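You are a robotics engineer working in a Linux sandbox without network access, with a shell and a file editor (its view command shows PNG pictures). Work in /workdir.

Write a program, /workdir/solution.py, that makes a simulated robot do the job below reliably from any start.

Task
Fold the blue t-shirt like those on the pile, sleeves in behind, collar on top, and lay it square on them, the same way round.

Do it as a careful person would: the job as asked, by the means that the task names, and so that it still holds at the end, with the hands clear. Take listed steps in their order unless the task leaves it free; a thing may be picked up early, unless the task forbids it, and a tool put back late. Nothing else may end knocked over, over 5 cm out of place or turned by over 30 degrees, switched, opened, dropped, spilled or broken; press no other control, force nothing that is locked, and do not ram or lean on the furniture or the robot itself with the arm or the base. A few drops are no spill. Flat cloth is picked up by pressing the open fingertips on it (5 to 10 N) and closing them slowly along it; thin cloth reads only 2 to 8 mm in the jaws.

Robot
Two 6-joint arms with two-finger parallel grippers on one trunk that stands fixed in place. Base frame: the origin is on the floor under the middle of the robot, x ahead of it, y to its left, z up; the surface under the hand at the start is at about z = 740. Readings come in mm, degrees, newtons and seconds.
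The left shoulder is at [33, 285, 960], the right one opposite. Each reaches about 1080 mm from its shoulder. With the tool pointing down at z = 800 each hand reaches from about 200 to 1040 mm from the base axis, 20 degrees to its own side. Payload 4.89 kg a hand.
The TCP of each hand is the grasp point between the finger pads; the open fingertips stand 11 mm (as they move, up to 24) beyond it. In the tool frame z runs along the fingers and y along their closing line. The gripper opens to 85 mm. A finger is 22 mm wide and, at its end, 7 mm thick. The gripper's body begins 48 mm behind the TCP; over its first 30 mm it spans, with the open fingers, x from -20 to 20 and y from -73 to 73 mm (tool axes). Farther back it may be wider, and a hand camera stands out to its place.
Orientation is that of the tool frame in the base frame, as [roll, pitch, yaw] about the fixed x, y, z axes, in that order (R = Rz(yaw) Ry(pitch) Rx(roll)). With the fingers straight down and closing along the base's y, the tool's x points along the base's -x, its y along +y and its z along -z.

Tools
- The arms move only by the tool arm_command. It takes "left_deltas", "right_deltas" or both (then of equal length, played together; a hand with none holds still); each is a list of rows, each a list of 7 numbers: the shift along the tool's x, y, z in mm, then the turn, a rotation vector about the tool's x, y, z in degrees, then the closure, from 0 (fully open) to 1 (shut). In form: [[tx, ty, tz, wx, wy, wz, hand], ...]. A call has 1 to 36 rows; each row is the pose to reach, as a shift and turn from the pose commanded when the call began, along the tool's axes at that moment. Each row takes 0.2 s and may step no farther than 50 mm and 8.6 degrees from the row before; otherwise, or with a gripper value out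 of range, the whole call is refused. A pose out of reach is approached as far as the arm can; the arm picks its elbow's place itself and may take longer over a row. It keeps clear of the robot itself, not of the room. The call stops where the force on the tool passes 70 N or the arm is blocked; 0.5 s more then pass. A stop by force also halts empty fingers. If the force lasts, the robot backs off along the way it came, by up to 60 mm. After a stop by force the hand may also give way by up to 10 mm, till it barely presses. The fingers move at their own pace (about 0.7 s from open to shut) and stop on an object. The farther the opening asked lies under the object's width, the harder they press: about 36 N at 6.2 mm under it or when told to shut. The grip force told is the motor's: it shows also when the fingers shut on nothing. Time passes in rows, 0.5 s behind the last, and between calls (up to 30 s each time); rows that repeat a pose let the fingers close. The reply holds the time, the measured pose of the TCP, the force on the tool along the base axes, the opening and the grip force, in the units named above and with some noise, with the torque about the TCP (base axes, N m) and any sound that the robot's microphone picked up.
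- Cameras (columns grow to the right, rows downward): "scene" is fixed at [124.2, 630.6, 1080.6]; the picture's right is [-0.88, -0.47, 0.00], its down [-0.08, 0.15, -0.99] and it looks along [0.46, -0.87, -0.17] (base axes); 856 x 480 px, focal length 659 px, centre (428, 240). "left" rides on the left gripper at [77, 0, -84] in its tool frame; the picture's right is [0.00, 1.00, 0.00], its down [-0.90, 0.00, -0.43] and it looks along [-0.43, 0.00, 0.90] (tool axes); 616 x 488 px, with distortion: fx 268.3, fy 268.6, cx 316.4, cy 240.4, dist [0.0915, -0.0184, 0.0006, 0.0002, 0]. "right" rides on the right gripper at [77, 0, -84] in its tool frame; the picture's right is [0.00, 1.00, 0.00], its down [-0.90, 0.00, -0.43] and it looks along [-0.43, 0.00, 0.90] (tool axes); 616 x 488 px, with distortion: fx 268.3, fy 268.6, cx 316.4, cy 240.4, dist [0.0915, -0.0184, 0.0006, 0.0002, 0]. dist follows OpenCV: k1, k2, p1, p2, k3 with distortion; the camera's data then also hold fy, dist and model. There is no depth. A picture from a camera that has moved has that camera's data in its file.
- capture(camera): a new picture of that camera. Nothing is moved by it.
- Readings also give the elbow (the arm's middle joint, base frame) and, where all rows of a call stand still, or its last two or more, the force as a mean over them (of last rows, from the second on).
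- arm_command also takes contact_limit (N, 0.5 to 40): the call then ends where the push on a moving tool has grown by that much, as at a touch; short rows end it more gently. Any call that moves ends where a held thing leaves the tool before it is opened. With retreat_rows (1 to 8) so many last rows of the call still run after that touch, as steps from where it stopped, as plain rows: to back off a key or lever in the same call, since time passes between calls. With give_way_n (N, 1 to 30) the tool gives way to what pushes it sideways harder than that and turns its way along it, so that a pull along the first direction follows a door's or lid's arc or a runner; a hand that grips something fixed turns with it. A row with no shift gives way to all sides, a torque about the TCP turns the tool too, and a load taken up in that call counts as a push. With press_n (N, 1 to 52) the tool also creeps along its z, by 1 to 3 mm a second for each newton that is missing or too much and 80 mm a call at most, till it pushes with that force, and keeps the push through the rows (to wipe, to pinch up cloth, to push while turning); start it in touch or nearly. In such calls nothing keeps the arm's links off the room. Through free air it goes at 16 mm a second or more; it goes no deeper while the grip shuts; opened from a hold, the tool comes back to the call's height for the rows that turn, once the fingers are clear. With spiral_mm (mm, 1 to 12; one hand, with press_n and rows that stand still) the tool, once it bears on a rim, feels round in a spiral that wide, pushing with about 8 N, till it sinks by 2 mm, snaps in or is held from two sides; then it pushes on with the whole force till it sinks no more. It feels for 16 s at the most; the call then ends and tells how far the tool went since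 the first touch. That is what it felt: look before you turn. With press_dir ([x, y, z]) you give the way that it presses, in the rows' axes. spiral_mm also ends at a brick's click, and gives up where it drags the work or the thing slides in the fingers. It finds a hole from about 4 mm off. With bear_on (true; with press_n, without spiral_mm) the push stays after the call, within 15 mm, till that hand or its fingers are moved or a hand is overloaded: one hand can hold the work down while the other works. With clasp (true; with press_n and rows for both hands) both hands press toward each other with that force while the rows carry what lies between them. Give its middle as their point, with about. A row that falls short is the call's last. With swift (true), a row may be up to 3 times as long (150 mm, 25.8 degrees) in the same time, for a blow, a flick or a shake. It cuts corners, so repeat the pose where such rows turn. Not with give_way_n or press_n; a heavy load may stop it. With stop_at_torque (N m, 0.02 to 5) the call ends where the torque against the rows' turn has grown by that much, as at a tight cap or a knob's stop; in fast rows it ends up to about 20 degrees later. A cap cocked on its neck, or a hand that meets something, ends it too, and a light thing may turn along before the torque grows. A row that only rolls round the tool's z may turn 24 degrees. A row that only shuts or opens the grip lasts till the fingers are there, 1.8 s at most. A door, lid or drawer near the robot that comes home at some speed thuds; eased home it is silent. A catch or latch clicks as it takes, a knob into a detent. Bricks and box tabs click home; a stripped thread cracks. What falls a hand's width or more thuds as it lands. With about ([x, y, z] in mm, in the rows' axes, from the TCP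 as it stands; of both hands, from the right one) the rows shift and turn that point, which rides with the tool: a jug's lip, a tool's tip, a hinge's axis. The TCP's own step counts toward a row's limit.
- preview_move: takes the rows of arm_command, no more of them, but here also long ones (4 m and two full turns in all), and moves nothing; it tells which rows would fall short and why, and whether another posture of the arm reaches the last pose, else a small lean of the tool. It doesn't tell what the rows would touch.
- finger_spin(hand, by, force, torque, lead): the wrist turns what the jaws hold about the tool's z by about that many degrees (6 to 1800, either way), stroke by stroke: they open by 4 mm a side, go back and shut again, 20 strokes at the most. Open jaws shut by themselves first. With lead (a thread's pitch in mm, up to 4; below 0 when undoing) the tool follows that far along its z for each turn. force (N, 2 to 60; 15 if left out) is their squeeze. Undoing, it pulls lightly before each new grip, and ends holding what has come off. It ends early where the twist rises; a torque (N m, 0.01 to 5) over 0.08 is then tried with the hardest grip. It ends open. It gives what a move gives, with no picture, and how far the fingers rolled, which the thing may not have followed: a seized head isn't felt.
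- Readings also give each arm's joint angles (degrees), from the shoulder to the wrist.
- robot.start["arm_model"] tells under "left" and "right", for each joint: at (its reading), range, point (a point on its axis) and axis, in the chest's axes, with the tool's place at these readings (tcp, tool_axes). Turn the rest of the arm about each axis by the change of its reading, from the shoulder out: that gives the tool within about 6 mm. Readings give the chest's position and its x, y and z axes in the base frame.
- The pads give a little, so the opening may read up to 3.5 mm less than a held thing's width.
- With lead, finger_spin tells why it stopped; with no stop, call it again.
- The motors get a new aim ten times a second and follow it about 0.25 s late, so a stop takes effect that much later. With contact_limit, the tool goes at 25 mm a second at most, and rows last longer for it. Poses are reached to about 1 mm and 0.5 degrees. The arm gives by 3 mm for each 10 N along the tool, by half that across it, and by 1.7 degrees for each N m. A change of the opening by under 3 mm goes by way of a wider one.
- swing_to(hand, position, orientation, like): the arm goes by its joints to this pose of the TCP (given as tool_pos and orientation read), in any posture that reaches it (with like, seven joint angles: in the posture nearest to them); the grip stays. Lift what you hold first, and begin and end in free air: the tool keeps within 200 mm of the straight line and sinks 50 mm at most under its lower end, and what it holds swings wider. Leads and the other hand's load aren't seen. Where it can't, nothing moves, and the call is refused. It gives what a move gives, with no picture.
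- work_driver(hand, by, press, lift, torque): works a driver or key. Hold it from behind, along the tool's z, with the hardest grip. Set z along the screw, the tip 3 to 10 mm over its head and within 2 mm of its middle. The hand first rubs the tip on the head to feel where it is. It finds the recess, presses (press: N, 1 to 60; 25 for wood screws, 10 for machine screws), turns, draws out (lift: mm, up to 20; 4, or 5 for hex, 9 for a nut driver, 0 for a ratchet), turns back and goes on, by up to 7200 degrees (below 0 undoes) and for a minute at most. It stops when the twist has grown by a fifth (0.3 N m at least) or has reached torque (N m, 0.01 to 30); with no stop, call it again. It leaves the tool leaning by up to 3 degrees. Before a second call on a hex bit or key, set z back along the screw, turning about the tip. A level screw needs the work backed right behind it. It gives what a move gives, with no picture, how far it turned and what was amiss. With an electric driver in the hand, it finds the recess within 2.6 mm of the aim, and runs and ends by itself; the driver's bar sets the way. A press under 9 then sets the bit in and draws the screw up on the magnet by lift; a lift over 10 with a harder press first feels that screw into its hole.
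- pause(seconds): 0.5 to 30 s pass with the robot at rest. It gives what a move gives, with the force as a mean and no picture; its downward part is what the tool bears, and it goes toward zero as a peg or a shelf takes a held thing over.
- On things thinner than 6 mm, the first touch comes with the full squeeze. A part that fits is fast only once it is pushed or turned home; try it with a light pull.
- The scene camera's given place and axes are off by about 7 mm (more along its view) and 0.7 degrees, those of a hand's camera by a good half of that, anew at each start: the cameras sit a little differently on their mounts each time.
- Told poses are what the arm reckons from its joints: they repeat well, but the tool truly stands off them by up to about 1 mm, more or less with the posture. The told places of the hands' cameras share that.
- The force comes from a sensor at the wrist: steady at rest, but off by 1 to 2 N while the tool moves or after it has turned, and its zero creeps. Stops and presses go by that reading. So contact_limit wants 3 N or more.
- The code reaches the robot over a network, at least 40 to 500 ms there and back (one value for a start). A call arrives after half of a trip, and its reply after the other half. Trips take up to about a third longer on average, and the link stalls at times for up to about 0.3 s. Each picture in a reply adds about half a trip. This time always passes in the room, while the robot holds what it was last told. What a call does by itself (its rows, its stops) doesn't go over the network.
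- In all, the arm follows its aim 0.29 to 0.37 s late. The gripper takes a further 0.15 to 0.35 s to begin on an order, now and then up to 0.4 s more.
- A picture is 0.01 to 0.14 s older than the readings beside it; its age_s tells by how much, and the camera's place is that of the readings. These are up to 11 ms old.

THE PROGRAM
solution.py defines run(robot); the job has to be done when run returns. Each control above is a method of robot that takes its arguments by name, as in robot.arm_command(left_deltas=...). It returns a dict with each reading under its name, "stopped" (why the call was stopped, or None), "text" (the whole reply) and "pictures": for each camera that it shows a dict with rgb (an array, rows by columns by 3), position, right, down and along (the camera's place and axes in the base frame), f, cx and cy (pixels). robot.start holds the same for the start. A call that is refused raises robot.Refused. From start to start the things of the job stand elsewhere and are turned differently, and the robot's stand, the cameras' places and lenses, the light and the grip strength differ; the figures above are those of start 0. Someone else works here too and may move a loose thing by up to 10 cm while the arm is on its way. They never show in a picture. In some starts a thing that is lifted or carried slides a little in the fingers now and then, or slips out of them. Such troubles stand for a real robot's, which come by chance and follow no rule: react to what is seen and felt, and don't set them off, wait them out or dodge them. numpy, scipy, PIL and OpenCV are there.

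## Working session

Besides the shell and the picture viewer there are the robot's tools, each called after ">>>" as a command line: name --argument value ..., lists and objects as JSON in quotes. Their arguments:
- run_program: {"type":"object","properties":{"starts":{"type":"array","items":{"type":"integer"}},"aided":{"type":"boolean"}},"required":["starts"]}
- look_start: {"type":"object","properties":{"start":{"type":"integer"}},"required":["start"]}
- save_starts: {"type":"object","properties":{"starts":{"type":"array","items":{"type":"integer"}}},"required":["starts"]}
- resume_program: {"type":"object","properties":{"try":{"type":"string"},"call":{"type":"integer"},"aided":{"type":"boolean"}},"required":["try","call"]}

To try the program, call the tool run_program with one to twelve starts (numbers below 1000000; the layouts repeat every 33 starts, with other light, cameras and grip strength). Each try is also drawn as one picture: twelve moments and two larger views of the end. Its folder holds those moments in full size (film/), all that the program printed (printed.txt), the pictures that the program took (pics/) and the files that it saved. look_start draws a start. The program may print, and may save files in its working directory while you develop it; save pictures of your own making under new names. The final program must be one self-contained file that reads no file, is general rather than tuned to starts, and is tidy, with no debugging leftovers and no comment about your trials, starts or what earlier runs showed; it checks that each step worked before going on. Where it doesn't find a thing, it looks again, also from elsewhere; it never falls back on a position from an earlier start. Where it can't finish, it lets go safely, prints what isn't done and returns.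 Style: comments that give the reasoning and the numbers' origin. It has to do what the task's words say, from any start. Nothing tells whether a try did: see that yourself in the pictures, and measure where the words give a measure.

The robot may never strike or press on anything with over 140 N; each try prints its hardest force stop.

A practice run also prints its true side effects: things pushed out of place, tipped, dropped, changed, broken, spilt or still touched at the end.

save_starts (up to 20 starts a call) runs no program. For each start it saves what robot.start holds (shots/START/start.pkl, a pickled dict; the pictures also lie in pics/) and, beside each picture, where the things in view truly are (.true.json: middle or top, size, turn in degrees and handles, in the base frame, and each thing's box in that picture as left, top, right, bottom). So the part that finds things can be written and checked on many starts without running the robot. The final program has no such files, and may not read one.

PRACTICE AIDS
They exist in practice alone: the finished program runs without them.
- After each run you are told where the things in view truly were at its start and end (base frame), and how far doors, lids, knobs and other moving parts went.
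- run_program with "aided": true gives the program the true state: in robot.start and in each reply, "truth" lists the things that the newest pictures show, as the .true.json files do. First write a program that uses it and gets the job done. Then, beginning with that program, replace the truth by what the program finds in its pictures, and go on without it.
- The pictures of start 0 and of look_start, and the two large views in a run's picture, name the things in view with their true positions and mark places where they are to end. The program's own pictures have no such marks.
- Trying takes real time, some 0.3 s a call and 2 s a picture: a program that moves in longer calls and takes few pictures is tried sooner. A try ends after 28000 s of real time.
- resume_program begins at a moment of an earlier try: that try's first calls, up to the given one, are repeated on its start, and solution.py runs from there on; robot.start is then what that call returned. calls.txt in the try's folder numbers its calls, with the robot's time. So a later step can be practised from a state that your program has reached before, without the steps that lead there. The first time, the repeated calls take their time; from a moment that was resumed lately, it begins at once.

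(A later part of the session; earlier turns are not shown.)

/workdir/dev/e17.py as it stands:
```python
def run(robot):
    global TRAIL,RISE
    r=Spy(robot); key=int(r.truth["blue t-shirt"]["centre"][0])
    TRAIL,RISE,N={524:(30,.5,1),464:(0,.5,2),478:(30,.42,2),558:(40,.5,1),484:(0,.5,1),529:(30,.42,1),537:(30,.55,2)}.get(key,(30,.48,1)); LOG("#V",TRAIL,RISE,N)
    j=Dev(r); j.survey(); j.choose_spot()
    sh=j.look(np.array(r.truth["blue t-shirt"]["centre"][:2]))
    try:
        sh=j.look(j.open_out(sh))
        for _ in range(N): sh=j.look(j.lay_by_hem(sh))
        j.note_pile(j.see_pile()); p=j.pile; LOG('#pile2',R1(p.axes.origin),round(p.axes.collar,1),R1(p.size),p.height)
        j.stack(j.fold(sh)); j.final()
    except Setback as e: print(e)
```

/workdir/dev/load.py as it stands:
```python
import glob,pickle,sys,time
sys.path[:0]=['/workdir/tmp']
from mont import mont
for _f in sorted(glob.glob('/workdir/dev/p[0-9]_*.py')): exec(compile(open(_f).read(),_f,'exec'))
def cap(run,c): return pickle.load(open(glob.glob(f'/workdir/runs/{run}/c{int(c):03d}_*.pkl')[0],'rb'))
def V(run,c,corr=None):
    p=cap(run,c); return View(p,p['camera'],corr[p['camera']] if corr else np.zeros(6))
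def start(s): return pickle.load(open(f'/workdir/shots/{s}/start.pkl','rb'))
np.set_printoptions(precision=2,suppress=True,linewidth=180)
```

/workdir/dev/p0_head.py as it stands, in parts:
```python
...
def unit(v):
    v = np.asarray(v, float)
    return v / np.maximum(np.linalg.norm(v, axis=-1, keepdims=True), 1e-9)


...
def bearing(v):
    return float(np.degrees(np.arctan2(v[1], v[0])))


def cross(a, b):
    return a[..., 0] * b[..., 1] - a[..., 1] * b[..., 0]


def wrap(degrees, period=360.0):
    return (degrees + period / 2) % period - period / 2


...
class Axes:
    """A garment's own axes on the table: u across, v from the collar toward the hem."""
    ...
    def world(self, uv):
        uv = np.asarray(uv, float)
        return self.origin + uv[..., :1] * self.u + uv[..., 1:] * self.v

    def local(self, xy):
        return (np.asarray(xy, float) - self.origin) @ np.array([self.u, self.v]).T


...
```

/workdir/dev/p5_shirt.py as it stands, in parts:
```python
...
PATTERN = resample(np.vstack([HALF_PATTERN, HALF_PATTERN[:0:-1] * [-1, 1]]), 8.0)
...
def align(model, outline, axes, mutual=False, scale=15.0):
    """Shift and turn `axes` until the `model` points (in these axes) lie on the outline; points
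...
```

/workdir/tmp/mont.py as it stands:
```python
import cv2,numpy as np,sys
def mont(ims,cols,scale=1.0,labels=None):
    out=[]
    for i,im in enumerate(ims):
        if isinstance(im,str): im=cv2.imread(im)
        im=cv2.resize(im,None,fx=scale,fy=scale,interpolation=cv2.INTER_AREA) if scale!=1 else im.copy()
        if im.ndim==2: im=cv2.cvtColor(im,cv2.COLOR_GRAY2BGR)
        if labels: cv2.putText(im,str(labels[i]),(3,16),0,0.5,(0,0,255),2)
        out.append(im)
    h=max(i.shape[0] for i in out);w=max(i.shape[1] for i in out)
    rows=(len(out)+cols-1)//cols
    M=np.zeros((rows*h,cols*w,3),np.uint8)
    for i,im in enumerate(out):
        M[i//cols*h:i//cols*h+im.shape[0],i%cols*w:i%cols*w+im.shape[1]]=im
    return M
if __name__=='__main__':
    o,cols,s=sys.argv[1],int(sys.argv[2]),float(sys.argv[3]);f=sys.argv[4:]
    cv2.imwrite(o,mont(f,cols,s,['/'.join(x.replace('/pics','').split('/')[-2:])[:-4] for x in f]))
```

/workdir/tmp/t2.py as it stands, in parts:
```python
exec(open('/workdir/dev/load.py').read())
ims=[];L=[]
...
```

View /workdir/tmp/a.png

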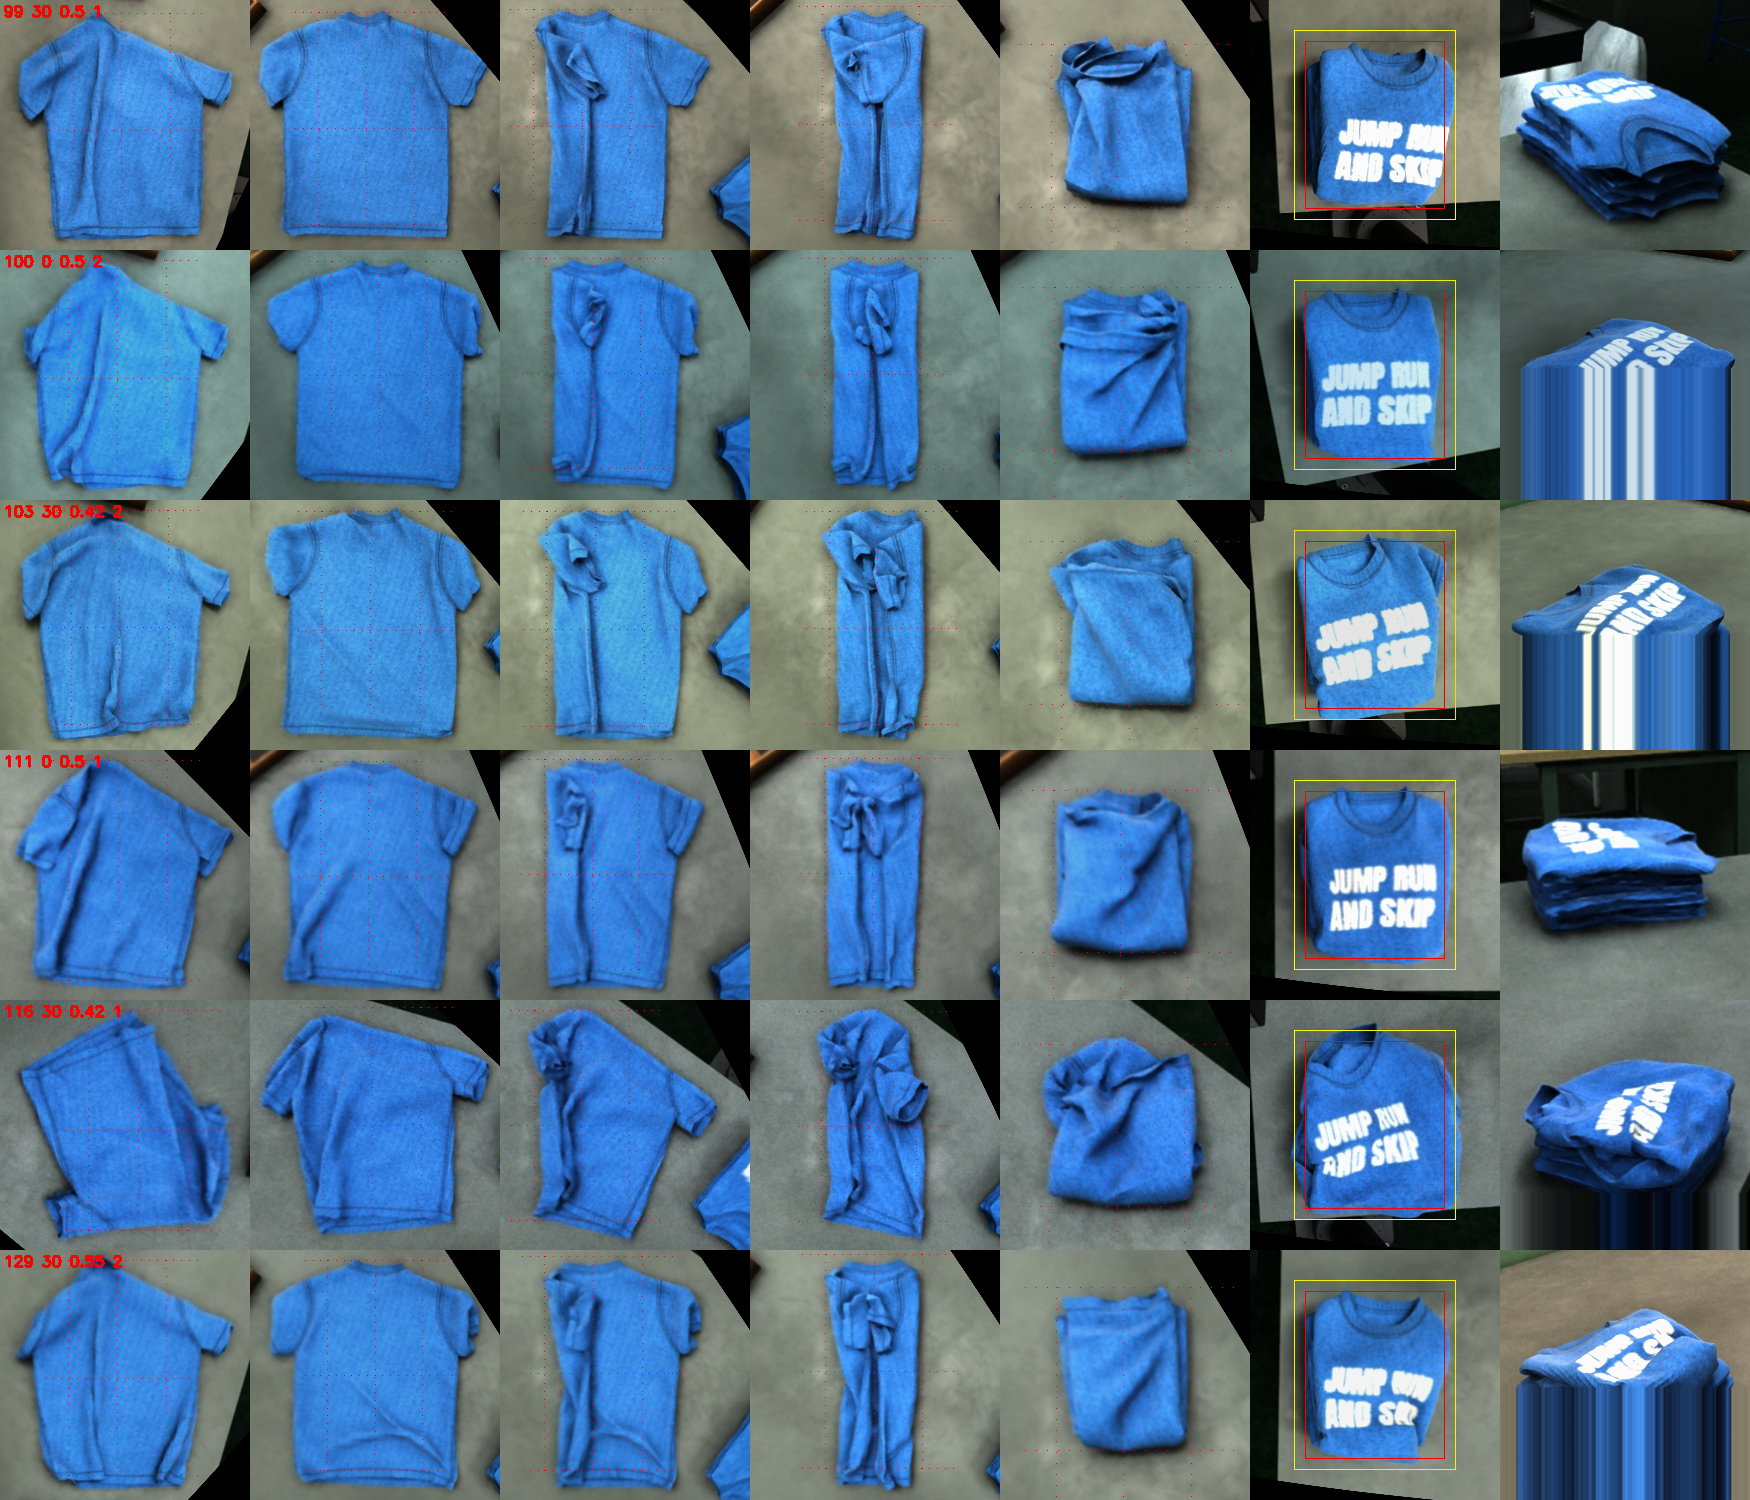

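```bash
cd /workdir/tmp; rm -f a.png; python3 seq.py a.png 250 6 1,2,3,4,5,f 023_start{113,123,121,106,114}; for s in 105 106 114 123; do echo "== $s"; grep -E "^#(hold|width)" ../runs/023_start$s/log.txt | tail -2 | cut -c1-260; grep -B1 -E "stopped in" ../runs/023_start$s/log.txt | grep -v contact_limit | cut -c1-300;  done; tail -3 ../runs/023_start105/log.txt | cut -c1-420; grep press_n ../runs/023_start114/log.txt | tail -2 | cut -c1-420; tail -3 ../runs/023_start114/log.txt | cut -c1-200
```

```text
== 105
#hold open_out 34.5 [('down', [[652, -312, 743, -105, -4, -15], [517, -103, 745, 25, 22, 10]]), ('laid', [[409, -145, 753, 45, 25, -9], [409, -410, 755, 175, -15, -35]])]
== 106
#hold run 41.7 [('down', [[669, 63, 750, 121, 12, -21], [726, -33, 748, 121, -8, 14]]), ('laid', [[498, 143, 823, -38, -4, 34], [409, 212, 824, -38, 32, 21]])]
#width [8.3, 2.9]
41 capture scene {'own_corners': [[960.0, -5.0, 1175.0], [834.0, 211.0, 1183.0], [805.0, 288.0, 848.0], [1030.0, -1.0, 837.0]], 'neck': [905.0, 129.0, 770.0], 'lies_open': 0.15, 'top_z': 1190.0}
--
110 arm_c 4  t=228.9 w=956 |L p 484 110 907 f 0.7 -1.1 -2.3 g 30.4 |R p 382 184 906 f -0.6 -0.4 -0.2 g 30.1
111 arm_c 26  t=233.9 w=960 |L p 485 284 1012 f 0.2 -0.9 0.4 g 85.1 |R p 512 201 1018 f -2.7 1.7 -1.1 g 85.1 stops so far: 1, the hardest at 81 N stopped in row 21 (right hand): the force on the tool passed its limit at 81 N (the readings are from after the stop) (hand on the other arm); the com
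== 114
#width [2.1, 2.3]
#hold run 104.5 [('down', [[692, -30, 752, 41, 30, 26], [776, 44, 747, 41, -6, -5]]), ('laid', [[655, 510, 826, -103, 13, -52], [630, 400, 827, -103, 37, 53]])]
36 capture scene {'own_corners': [[662.0, 368.0, 899.0], [801.0, 291.0, 773.0], [986.0, 212.0, 995.0], [658.0, 295.0, 1141.0]], 'neck': [900.0, 221.0, 1155.0], 'lies_open': 0.17, 'top_z': 1188.0}
== 123
#hold run 8.8 [('down', [[511, -238, 750, -38, 19, -15], [599, -307, 748, -38, -13, 10]]), ('laid', [[431, 87, 826, -72, 30, -16], [465, -20, 826, -72, 16, 30]])]
#width [5.9, 8.2]
45 capture scene {'own_corners': [[294.0, -252.0, 1186.0], [426.0, -481.0, 1172.0], [468.0, -500.0, 854.0], [228.0, -212.0, 843.0]], 'neck': [341.0, -411.0, 763.0], 'lies_open': 0.18, 'top_z': 1187.0}
--
81 arm_c 6 {'press_n': 6.5, 'press_dir': [-0.27395921869243245, -0.0033571036632569773, 0.9617354502920366]} t=154.9 w=543 |L p 654 -61 768 f -6.0 1.5 6.3 g 5.3 |R p 340 -175 765 f 0.2 7.0 -6.0 g 44.9
82 arm_c 6 {'press_n': 6.5, 'press_dir': [0.0017453283658983095, 0.00174532570761188, 0.9999969538288955]} t=157.0 w=561 |L p 654 -62 768 f -2.1 0.9 0.0 g 5.0 |R p 353 -188 766 f -1.1 7.1 -2.3 g 2.0 stops so far: 1, the hardest at 70 N stopped in row 6 (right hand): the force on the tool passed its 
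23 arm_c 5  t=51.0 w=77 |L p 655 -306 768 f -2.2 -0.3 0.4 g 43.9 |R p 508 -107 768 f -1.4 1.1 4.2 g 44.4
24 arm_c 6 {'press_n': 6.5, 'press_dir': [0.2756373558169992, 0.0033554294993273504, 0.9612558396031143]} t=53.5 w=98 |L p 635 -300 770 f 2.1 -1.1 5.5 g 2.8 |R p 508 -107 768 f -1.0 1.2 4.3 g 44.4
25 arm_c 6 {'press_n': 6.5, 'press_dir': [0.4051415867798626, 0.004787000642339112, 0.9142414228672564]} t=56.1 w=125 |L p 635 -300 770 f 1.5 -1.4 5.8 g 2.8 |R p 517 -126 769 f -1.9 3.8 7.6 g 0.0
95 arm_c 6 {'press_n': 6.5, 'press_dir': [0.6441236297613864, 0.006675113758580625, 0.764892275055335]} t=200.1 w=770 |L p 694 -56 776 f -5.6 4.0 6.9 g 3.1 |R p 778 47 771 f -0.4 -2.8 7.1 g 43.9
96 arm_c 6 {'press_n': 6.5, 'press_dir': [-0.13571557243430438, 0.0017291803094273209, 0.9907463314765725]} t=202.1 w=793 |L p 694 -56 776 f -4.9 3.6 7.1 g 3.1 |R p 793 30 771 f -0.7 -2.7 5.3 g 0.0
94 arm_c 5  t=197.4 w=740 |L p 680 -41 774 f -2.9 1.3 5.1 g 44.5 |R p 779 46 772 f -0.9 -2.8 6.8 g 43.9
95 arm_c 6 {'press_n': 6.5, 'press_dir': [0.6441236297613864, 0.006675113758580625, 0.764892275055335]} t=200.1 w=770 |L p 694 -56 776 f -5.6 4.0 6.9 g 3.1 |R p 778 47 771 f -0.4 -2.8 7.1 g 43.9
96 arm_c 6 {'press_n': 6.5, 'press_dir': [-0.13571557243430438, 0.0017291803094273209, 0.9907463314765725]} t=202.1 w=793 |L p 694 -56 776 f -4.9 3.6 7.1 g 3.1 |R p 793 30 771 f -0.7 -2.7 5.3 g 0.0/workdir/tmp/seq.py:25: RuntimeWarning: divide by zero encountered in divide
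  g=np.percentile(im[...,2],90); im=(np.clip(im/g,0,1.05)**2*228).astype('u1')
/workdir/tmp/seq.py:25: RuntimeWarning: invalid value encountered in divide
  g=np.percentile(im[...,2],90); im=(np.clip(im/g,0,1.05)**2*228).astype('u1')
/workdir/tmp/seq.py:25: RuntimeWarning: invalid value encountered in cast
  g=np.percentile(im[...,2],90); im=(np.clip(im/g,0,1.05)**2*228).astype('u1')
```

View /workdir/tmp/a.png

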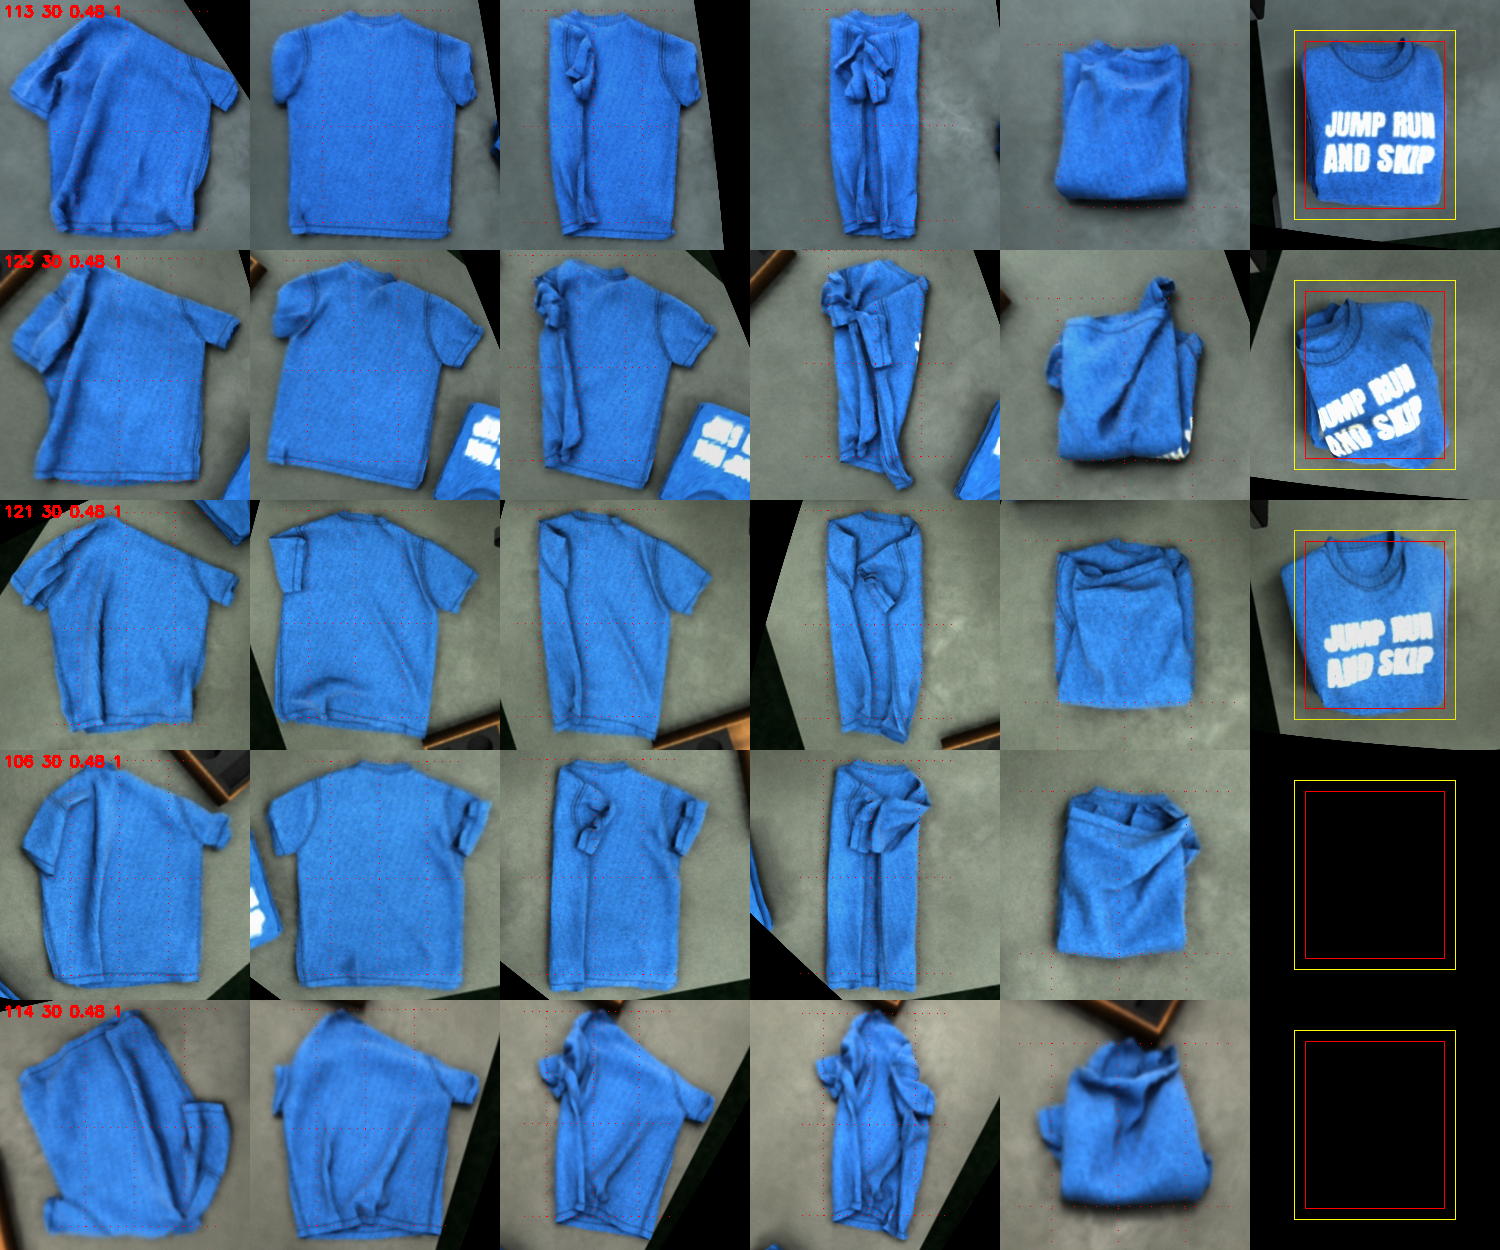

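```bash
cd /workdir; grep -E "^(80|82|83) " runs/023_start123/log.txt | cut -c1-600; grep -E "^#hold" runs/023_start123/log.txt | cut -c1-200 | sed -n 4p; grep -hE "^#shirt" runs/023_start*/log.txt | grep -v "misfit 0.0" | awk '{print $2,$7,$9}' | tr '\n' ';'; python3 - <<'E'
import glob,re,numpy as np
for f in sorted(glob.glob('/workdir/runs/023_start*/log.txt')):
    L=[l for l in open(f) if ' t=' in l]; print(f[-17:-8],re.search(r't=\S+ w=\S+',L[-1]).group(0),end='; ')
E
```

```text
80 arm_c 5  t=152.8 w=529 |L p 634 -57 766 f -1.2 1.7 -0.4 g 44.6 |R p 340 -175 765 f -1.1 7.0 -5.2 g 44.9
82 arm_c 6 {'press_n': 6.5, 'press_dir': [0.0017453283658983095, 0.00174532570761188, 0.9999969538288955]} t=157.0 w=561 |L p 654 -62 768 f -2.1 0.9 0.0 g 5.0 |R p 353 -188 766 f -1.1 7.1 -2.3 g 2.0 stops so far: 1, the hardest at 70 N stopped in row 6 (right hand): the force on the tool passed its limit at 70 N (the readings are from after the stop); the commanded pose is now the me
83 arm_c 13  t=160.5 w=592 |L p 696 -99 777 f -1.5 0.2 -0.1 g 5.3 |R p 517 -373 778 f -1.8 8.5 -10.1 g 2.0 stops so far: 1, the hardest at 70 N
#hold fold 5.7 [('down', [[635, -50, 743, -98, 2, 16], [339, -175, 740, 42, 0, 0]]), ('laid', [[693, -94, 754, -67, -5, 11], [509, -365, 757, 73, -19, 18]])]
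24 0.24 35.0;38 0.80 19.3;55 1.01 4.2;69 1.00 4.9;21 0.24 35.4;35 0.84 16.3;49 0.99 4.0;63 0.95 6.7;21 0.23 35.5;21 0.23 35.4;35 0.84 16.5;52 0.96 5.5;21 0.24 35.5;36 0.82 18.9;53 0.94 8.3;21 0.24 35.4;37 0.83 17.6;51 0.98 6.2;16 0.23 35.4;30 0.81 19.5;45 0.83 17.7;21 0.23 35.3;39 0.77 21.5;53 0.83 18.0;21 0.23 35.4;36 0.81 18.4;51 0.95 7.2;21 0.24 35.4;39 0.82 18.3;56 0.97 5.1;21 0.24 35.5;35 0.82 17.5;49 0.97 5.5;63 0.98 5.3;21 0.24 35.3;35 0.85 15.7;49 1.00 4.2;_start100 t=242.9 w=1012; _start103 t=242.1 w=994; _start105 t=56.1 w=125; _start106 t=233.9 w=960; _start111 t=213.3 w=859; _start113 t=258.8 w=994; _start114 t=202.1 w=793; _start116 t=243.0 w=964; _start121 t=233.6 w=929; _start123 t=228.4 w=987; _start129 t=251.9 w=1003; 3_start99 t=214.2 w=876; 
```

```bash
cd /workdir; python3 - <<'E'
import glob,re,numpy as np
pat=re.compile(r't=(\S+) w=\S+ \|L p (\S+) (\S+) (\S+) f (\S+) (\S+) (\S+) g (\S+) \|R p (\S+) (\S+) (\S+) f (\S+) (\S+) (\S+) g (\S+)')
for s in ['022_start0','023_start99','023_start100','023_start105','023_start114','023_start123','023_start129']:
    L=[l for l in open(f'runs/{s}/log.txt') if ' t=' in l]; A=np.array([pat.search(l).groups() for l in L],float)
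    idx=[i for i,l in enumerate(L) if 'press_n' in l and 'press_n' not in L[i-1]]
    for h,o in(('L',1),('R',8)):
        d=int(h=='R' and s[2]=='3')
        print(s[-8:],h,' | '.join('%.0fs %.0f>%.0f>%.0f dz%+.0f g%.1f'%(A[i,0],A[i-2,o+5],A[i-1,o+5],A[i+d,o+5],A[i+d,o+2]-A[i-1,o+2],A[i+d,o+6]) for i in idx))
E
```

```text
2_start0 L 44s 0>4>8 dz+2 g3.2 | 70s 1>3>5 dz+2 g2.9 | 91s 4>5>6 dz+1 g2.5 | 115s 2>6>6 dz+2 g2.9 | 132s 2>2>5 dz+2 g2.5 | 152s -1>6>6 dz+2 g5.8 | 177s -1>4>7 dz+2 g4.3
2_start0 R 44s -0>5>7 dz+2 g2.9 | 70s -2>2>6 dz+3 g3.2 | 91s -2>4>5 dz+2 g2.9 | 115s -6>1>6 dz+2 g6.1 | 132s -6>0>7 dz+2 g2.5 | 152s -9>-9>13 dz+0 g2.9 | 177s -9>-6>8 dz+0 g6.5
_start99 L 45s 1>4>9 dz+2 g7.1 | 75s 4>10>8 dz+3 g2.1 | 112s 0>1>6 dz+1 g3.1 | 136s 2>3>9 dz+2 g2.7 | 160s -2>-1>7 dz+0 g7.6 | 187s -1>1>7 dz+2 g8.0
_start99 R 45s 0>6>8 dz+2 g4.0 | 75s -1>-0>6 dz+2 g3.6 | 112s -2>3>6 dz+2 g3.6 | 136s -2>-0>6 dz+1 g3.6 | 160s -3>-2>6 dz+0 g6.3 | 187s -2>0>6 dz+0 g7.1
start100 L 49s 1>6>6 dz+2 g2.7 | 79s 4>7>7 dz+2 g2.3 | 109s 1>4>7 dz+2 g2.3 | 147s 0>3>6 dz+1 g2.7 | 169s 1>3>6 dz+3 g1.9 | 192s -1>1>6 dz+2 g2.3 | 218s -2>1>6 dz+1 g6.1
start100 R 49s 0>7>8 dz+2 g3.4 | 79s 2>2>8 dz+1 g2.7 | 109s 1>5>5 dz+3 g2.7 | 147s 2>6>6 dz+2 g2.7 | 169s 3>6>8 dz+2 g6.5 | 192s 3>6>7 dz+2 g1.5 | 218s 2>5>7 dz+1 g7.2
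start105 L 54s -4>0>6 dz+2 g2.8
start105 R 54s 0>4>8 dz+1 g0.0
start114 L 44s -1>4>9 dz+2 g6.0 | 79s 1>2>7 dz+1 g2.3 | 124s -1>0>4 dz+1 g3.1 | 148s -0>1>7 dz+2 g2.3 | 173s 1>3>6 dz+1 g2.1 | 200s -4>5>7 dz+2 g3.1
start114 R 44s 2>6>5 dz+1 g2.9 | 79s 1>4>6 dz+2 g2.3 | 124s 8>14>9 dz+4 g4.4 | 148s 3>5>8 dz+2 g2.9 | 173s 4>5>6 dz-1 g2.3 | 200s 5>7>5 dz-1 g0.0
start123 L 51s -0>2>6 dz+2 g3.6 | 88s -1>-1>7 dz+1 g2.3 | 130s 2>3>6 dz+1 g2.6 | 155s -0>-0>6 dz+2 g5.3 | 177s 1>3>7 dz+1 g2.6 | 200s 2>2>5 dz-1 g5.9
start123 R 51s 6>11>8 dz+3 g2.0 | 88s 5>9>7 dz+2 g3.3 | 130s -8>-2>6 dz+2 g4.0 | 155s -7>-5>-2 dz+1 g2.0 | 177s -4>-3>8 dz+0 g2.3 | 200s -4>0>6 dz+1 g8.2
start129 L 48s 0>6>7 dz+2 g2.8 | 80s -2>-0>6 dz+1 g2.8 | 110s 1>3>7 dz+2 g2.4 | 151s 0>2>6 dz+1 g2.8 | 174s -0>-0>7 dz+1 g3.2 | 197s 2>3>6 dz+1 g2.8 | 225s 2>5>8 dz+1 g6.0
start129 R 48s 1>6>7 dz+2 g3.6 | 80s 3>3>6 dz+1 g3.6 | 110s 1>0>6 dz+1 g3.6 | 151s 4>8>6 dz+2 g3.2 | 174s 4>10>7 dz+3 g3.2 | 197s 6>9>8 dz+3 g3.2 | 225s 6>7>7 dz+1 g7.2
```

```bash
cd /workdir/tmp; cat > t.py <<'E'
exec(open('/workdir/dev/load.py').read())
HALF=PATTERN[(PATTERN[:,0]>40)]
def fit(o):
    R=[]
    for side in(1,-1):
        for a in range(0,360,20):
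            g=Axes(Axes(o.mean(0),a).world(-PATTERN.mean(0)-[side*20,0]),a)
            A,m=align(HALF*[side,1],o,g,scale=40); A,m=align(HALF*[side,1],o,A,scale=12)
            out=np.mean([max(0,-cv2.pointPolygonTest(PATTERN.astype('f4'),tuple(p),True)) for p in A.local(o[::4])])
            R.append((m+.3*out,m,out,side,A))
    R.sort(key=lambda r:r[0]); alt=[r for r in R if abs(wrap(r[4].collar-R[0][4].collar))>35][0]; oth=[r for r in R if r[3]!=R[0][3] and abs(wrap(r[4].collar-R[0][4].collar))<35]
    return R[0],alt,oth[0][1] if oth else 99
ims=[];L=[]
for d in sorted(glob.glob('/workdir/runs/02[23]_*')):
    S=sorted(glob.glob(d+'/s[0-9]*.pk'))
    for f in S[1:2]:
        s=pickle.load(open(f,'rb')); o=s['outline']; b,alt,oth=fit(o); A=b[4]; c=int(f[-6:-3]); t=[t for t in cap(d.split('/')[-1],c)['truth'] if t['name']=='blue t-shirt'][0]
        im=np.zeros((200,200,3),'u1'); px=lambda uv:np.rint(uv/3+[100,25]).astype('i4')
        cv2.polylines(im,[px(PATTERN)],True,(90,90,90)); cv2.polylines(im,[px(A.local(o))],True,(255,200,0))
        for p in t['own_corners']+[t['neck']]: cv2.circle(im,px(A.local(p[:2])),2,(0,255,255),-1)
        cv2.putText(im,'%d %.1f %.1f/%.1f %.0f'%(b[3],b[1],b[0],alt[0],oth),(5,192),0,.45,(255,255,255)); ims.append(im);L.append(d[-3:])
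cv2.imwrite('a.png',mont(ims,7,1,L))
E
rm -f a.png; time python3 t.py
```

```text
real	0m7.515s
user	0m7.581s
sys	0m0.080s
```

View /workdir/tmp/a.png

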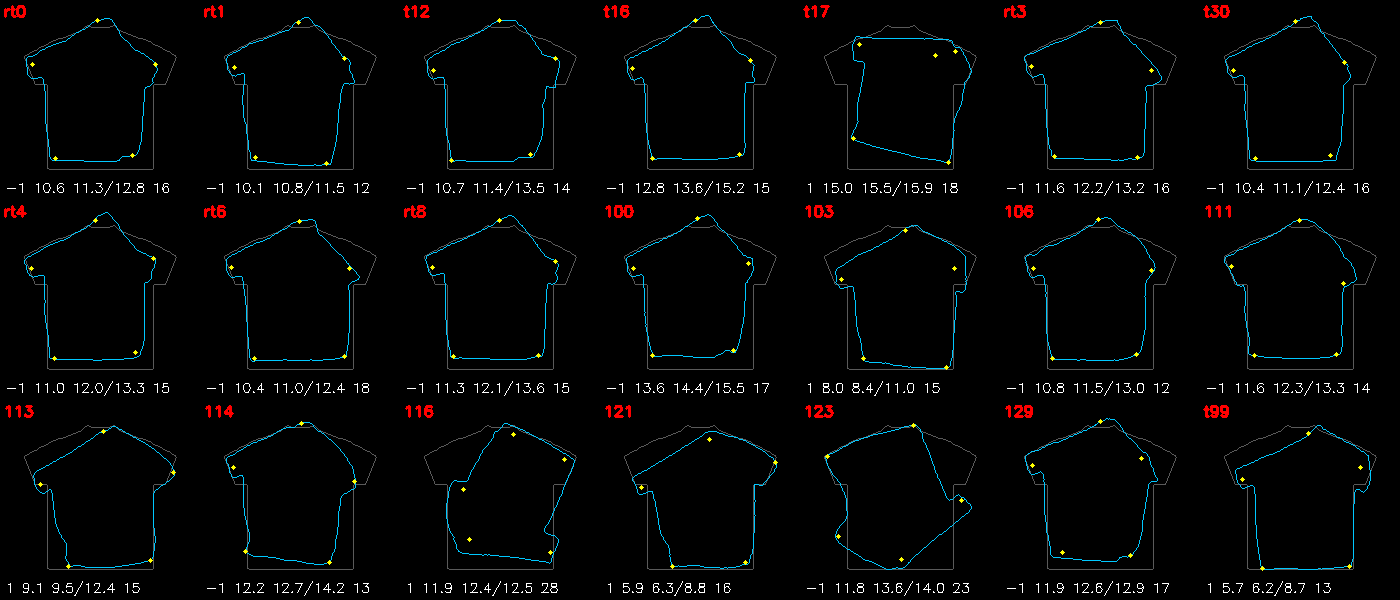

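```bash
cd /workdir/tmp; cat > t.py <<'E'
exec(open('/workdir/dev/load.py').read())
def fit(o):
    R=[]
    a,b=np.roll(o,8,0),np.roll(o,-8,0); w=np.maximum(cross(unit(b-a),o-a),0)**3
    for a in range(0,360,15):
        A,m=align(PATTERN,o[::2],Axes(Axes(o.mean(0),a).world(-PATTERN.mean(0)),a),True)
        l=A.local(o); d=np.hypot(abs(l[:,0])-158,l[:,1]-165); n=np.average(np.minimum(d,200),weights=w)
        R.append((m+.1*n,m,n,A))
    R.sort(key=lambda r:r[0]); alt=[r for r in R if abs(wrap(r[3].collar-R[0][3].collar))>35][0]
    return R[0],alt
for d in sorted(glob.glob('/workdir/runs/02[23]_*')):
    S=sorted(glob.glob(d+'/s[0-9]*.pk')); out=[]
    for f in S[1:3]:
        s=pickle.load(open(f,'rb')); o=s['outline']; b,alt=fit(o); A=b[3]; c=int(f[-6:-3]); t=[t for t in cap(d.split('/')[-1],c)['truth'] if t['name']=='blue t-shirt'][0]
        e=wrap(bearing(np.array(t['neck'])-np.mean(t['own_corners'][:2],0))-A.collar)
        out.append('err %4.0f m %.0f n %3.0f margin %4.1f'%(e,b[1],b[2],alt[0]-b[0]))
    print(d[-3:],' | '.join(out))
E
python3 t.py
```

```text
rt0 err    6 m 19 n  23 margin  6.3 | err    7 m 21 n  20 margin  7.8
rt1 err   -2 m 18 n  21 margin  8.6 | err   -2 m 23 n  29 margin  8.4
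t12 err    0 m 17 n  30 margin  8.2 | err    4 m 20 n  20 margin 10.9
t16 err    5 m 18 n  20 margin  7.0 | err    2 m 6 n  15 margin 14.8
t17 err    4 m 23 n  30 margin  3.9 | err    5 m 22 n  42 margin  3.9
rt3 err    0 m 17 n  22 margin  9.2 | err   -1 m 5 n  26 margin 15.6
t30 err   -3 m 19 n  20 margin  5.9 | err   -5 m 23 n  28 margin  7.2
rt4 err    7 m 18 n  21 margin  7.1 | err    3 m 5 n  21 margin 18.6
rt6 err    1 m 15 n  24 margin 12.0
rt8 err   -1 m 16 n  21 margin  8.6 | err    1 m 5 n  26 margin 15.1
100 err    2 m 19 n  36 margin  3.8 | err    3 m 4 n  20 margin 17.4
103 err    3 m 16 n  26 margin  5.8 | err    0 m 4 n  21 margin 19.9
105 
106 err    5 m 16 n  12 margin  8.0 | err   -2 m 6 n  17 margin 14.2
111 err    8 m 19 n  46 margin  4.2 | err    3 m 8 n  34 margin 12.5
113 err    2 m 18 n  30 margin  3.9 | err    1 m 6 n  30 margin 17.5
114 err    1 m 20 n  37 margin  3.8 | err    2 m 18 n  24 margin  5.5
116 err   16 m 22 n  27 margin  5.7 | err   13 m 18 n  20 margin  8.5
121 err    6 m 18 n  20 margin  7.0 | err    6 m 7 n  15 margin 13.9
123 err    4 m 18 n  13 margin  5.8 | err   -1 m 5 n  17 margin 20.2
129 err   -1 m 17 n  16 margin  8.6 | err    3 m 6 n  21 margin 17.5
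t99 err    4 m 16 n  20 margin  8.1 | err    3 m 4 n  23 margin 19.0
```

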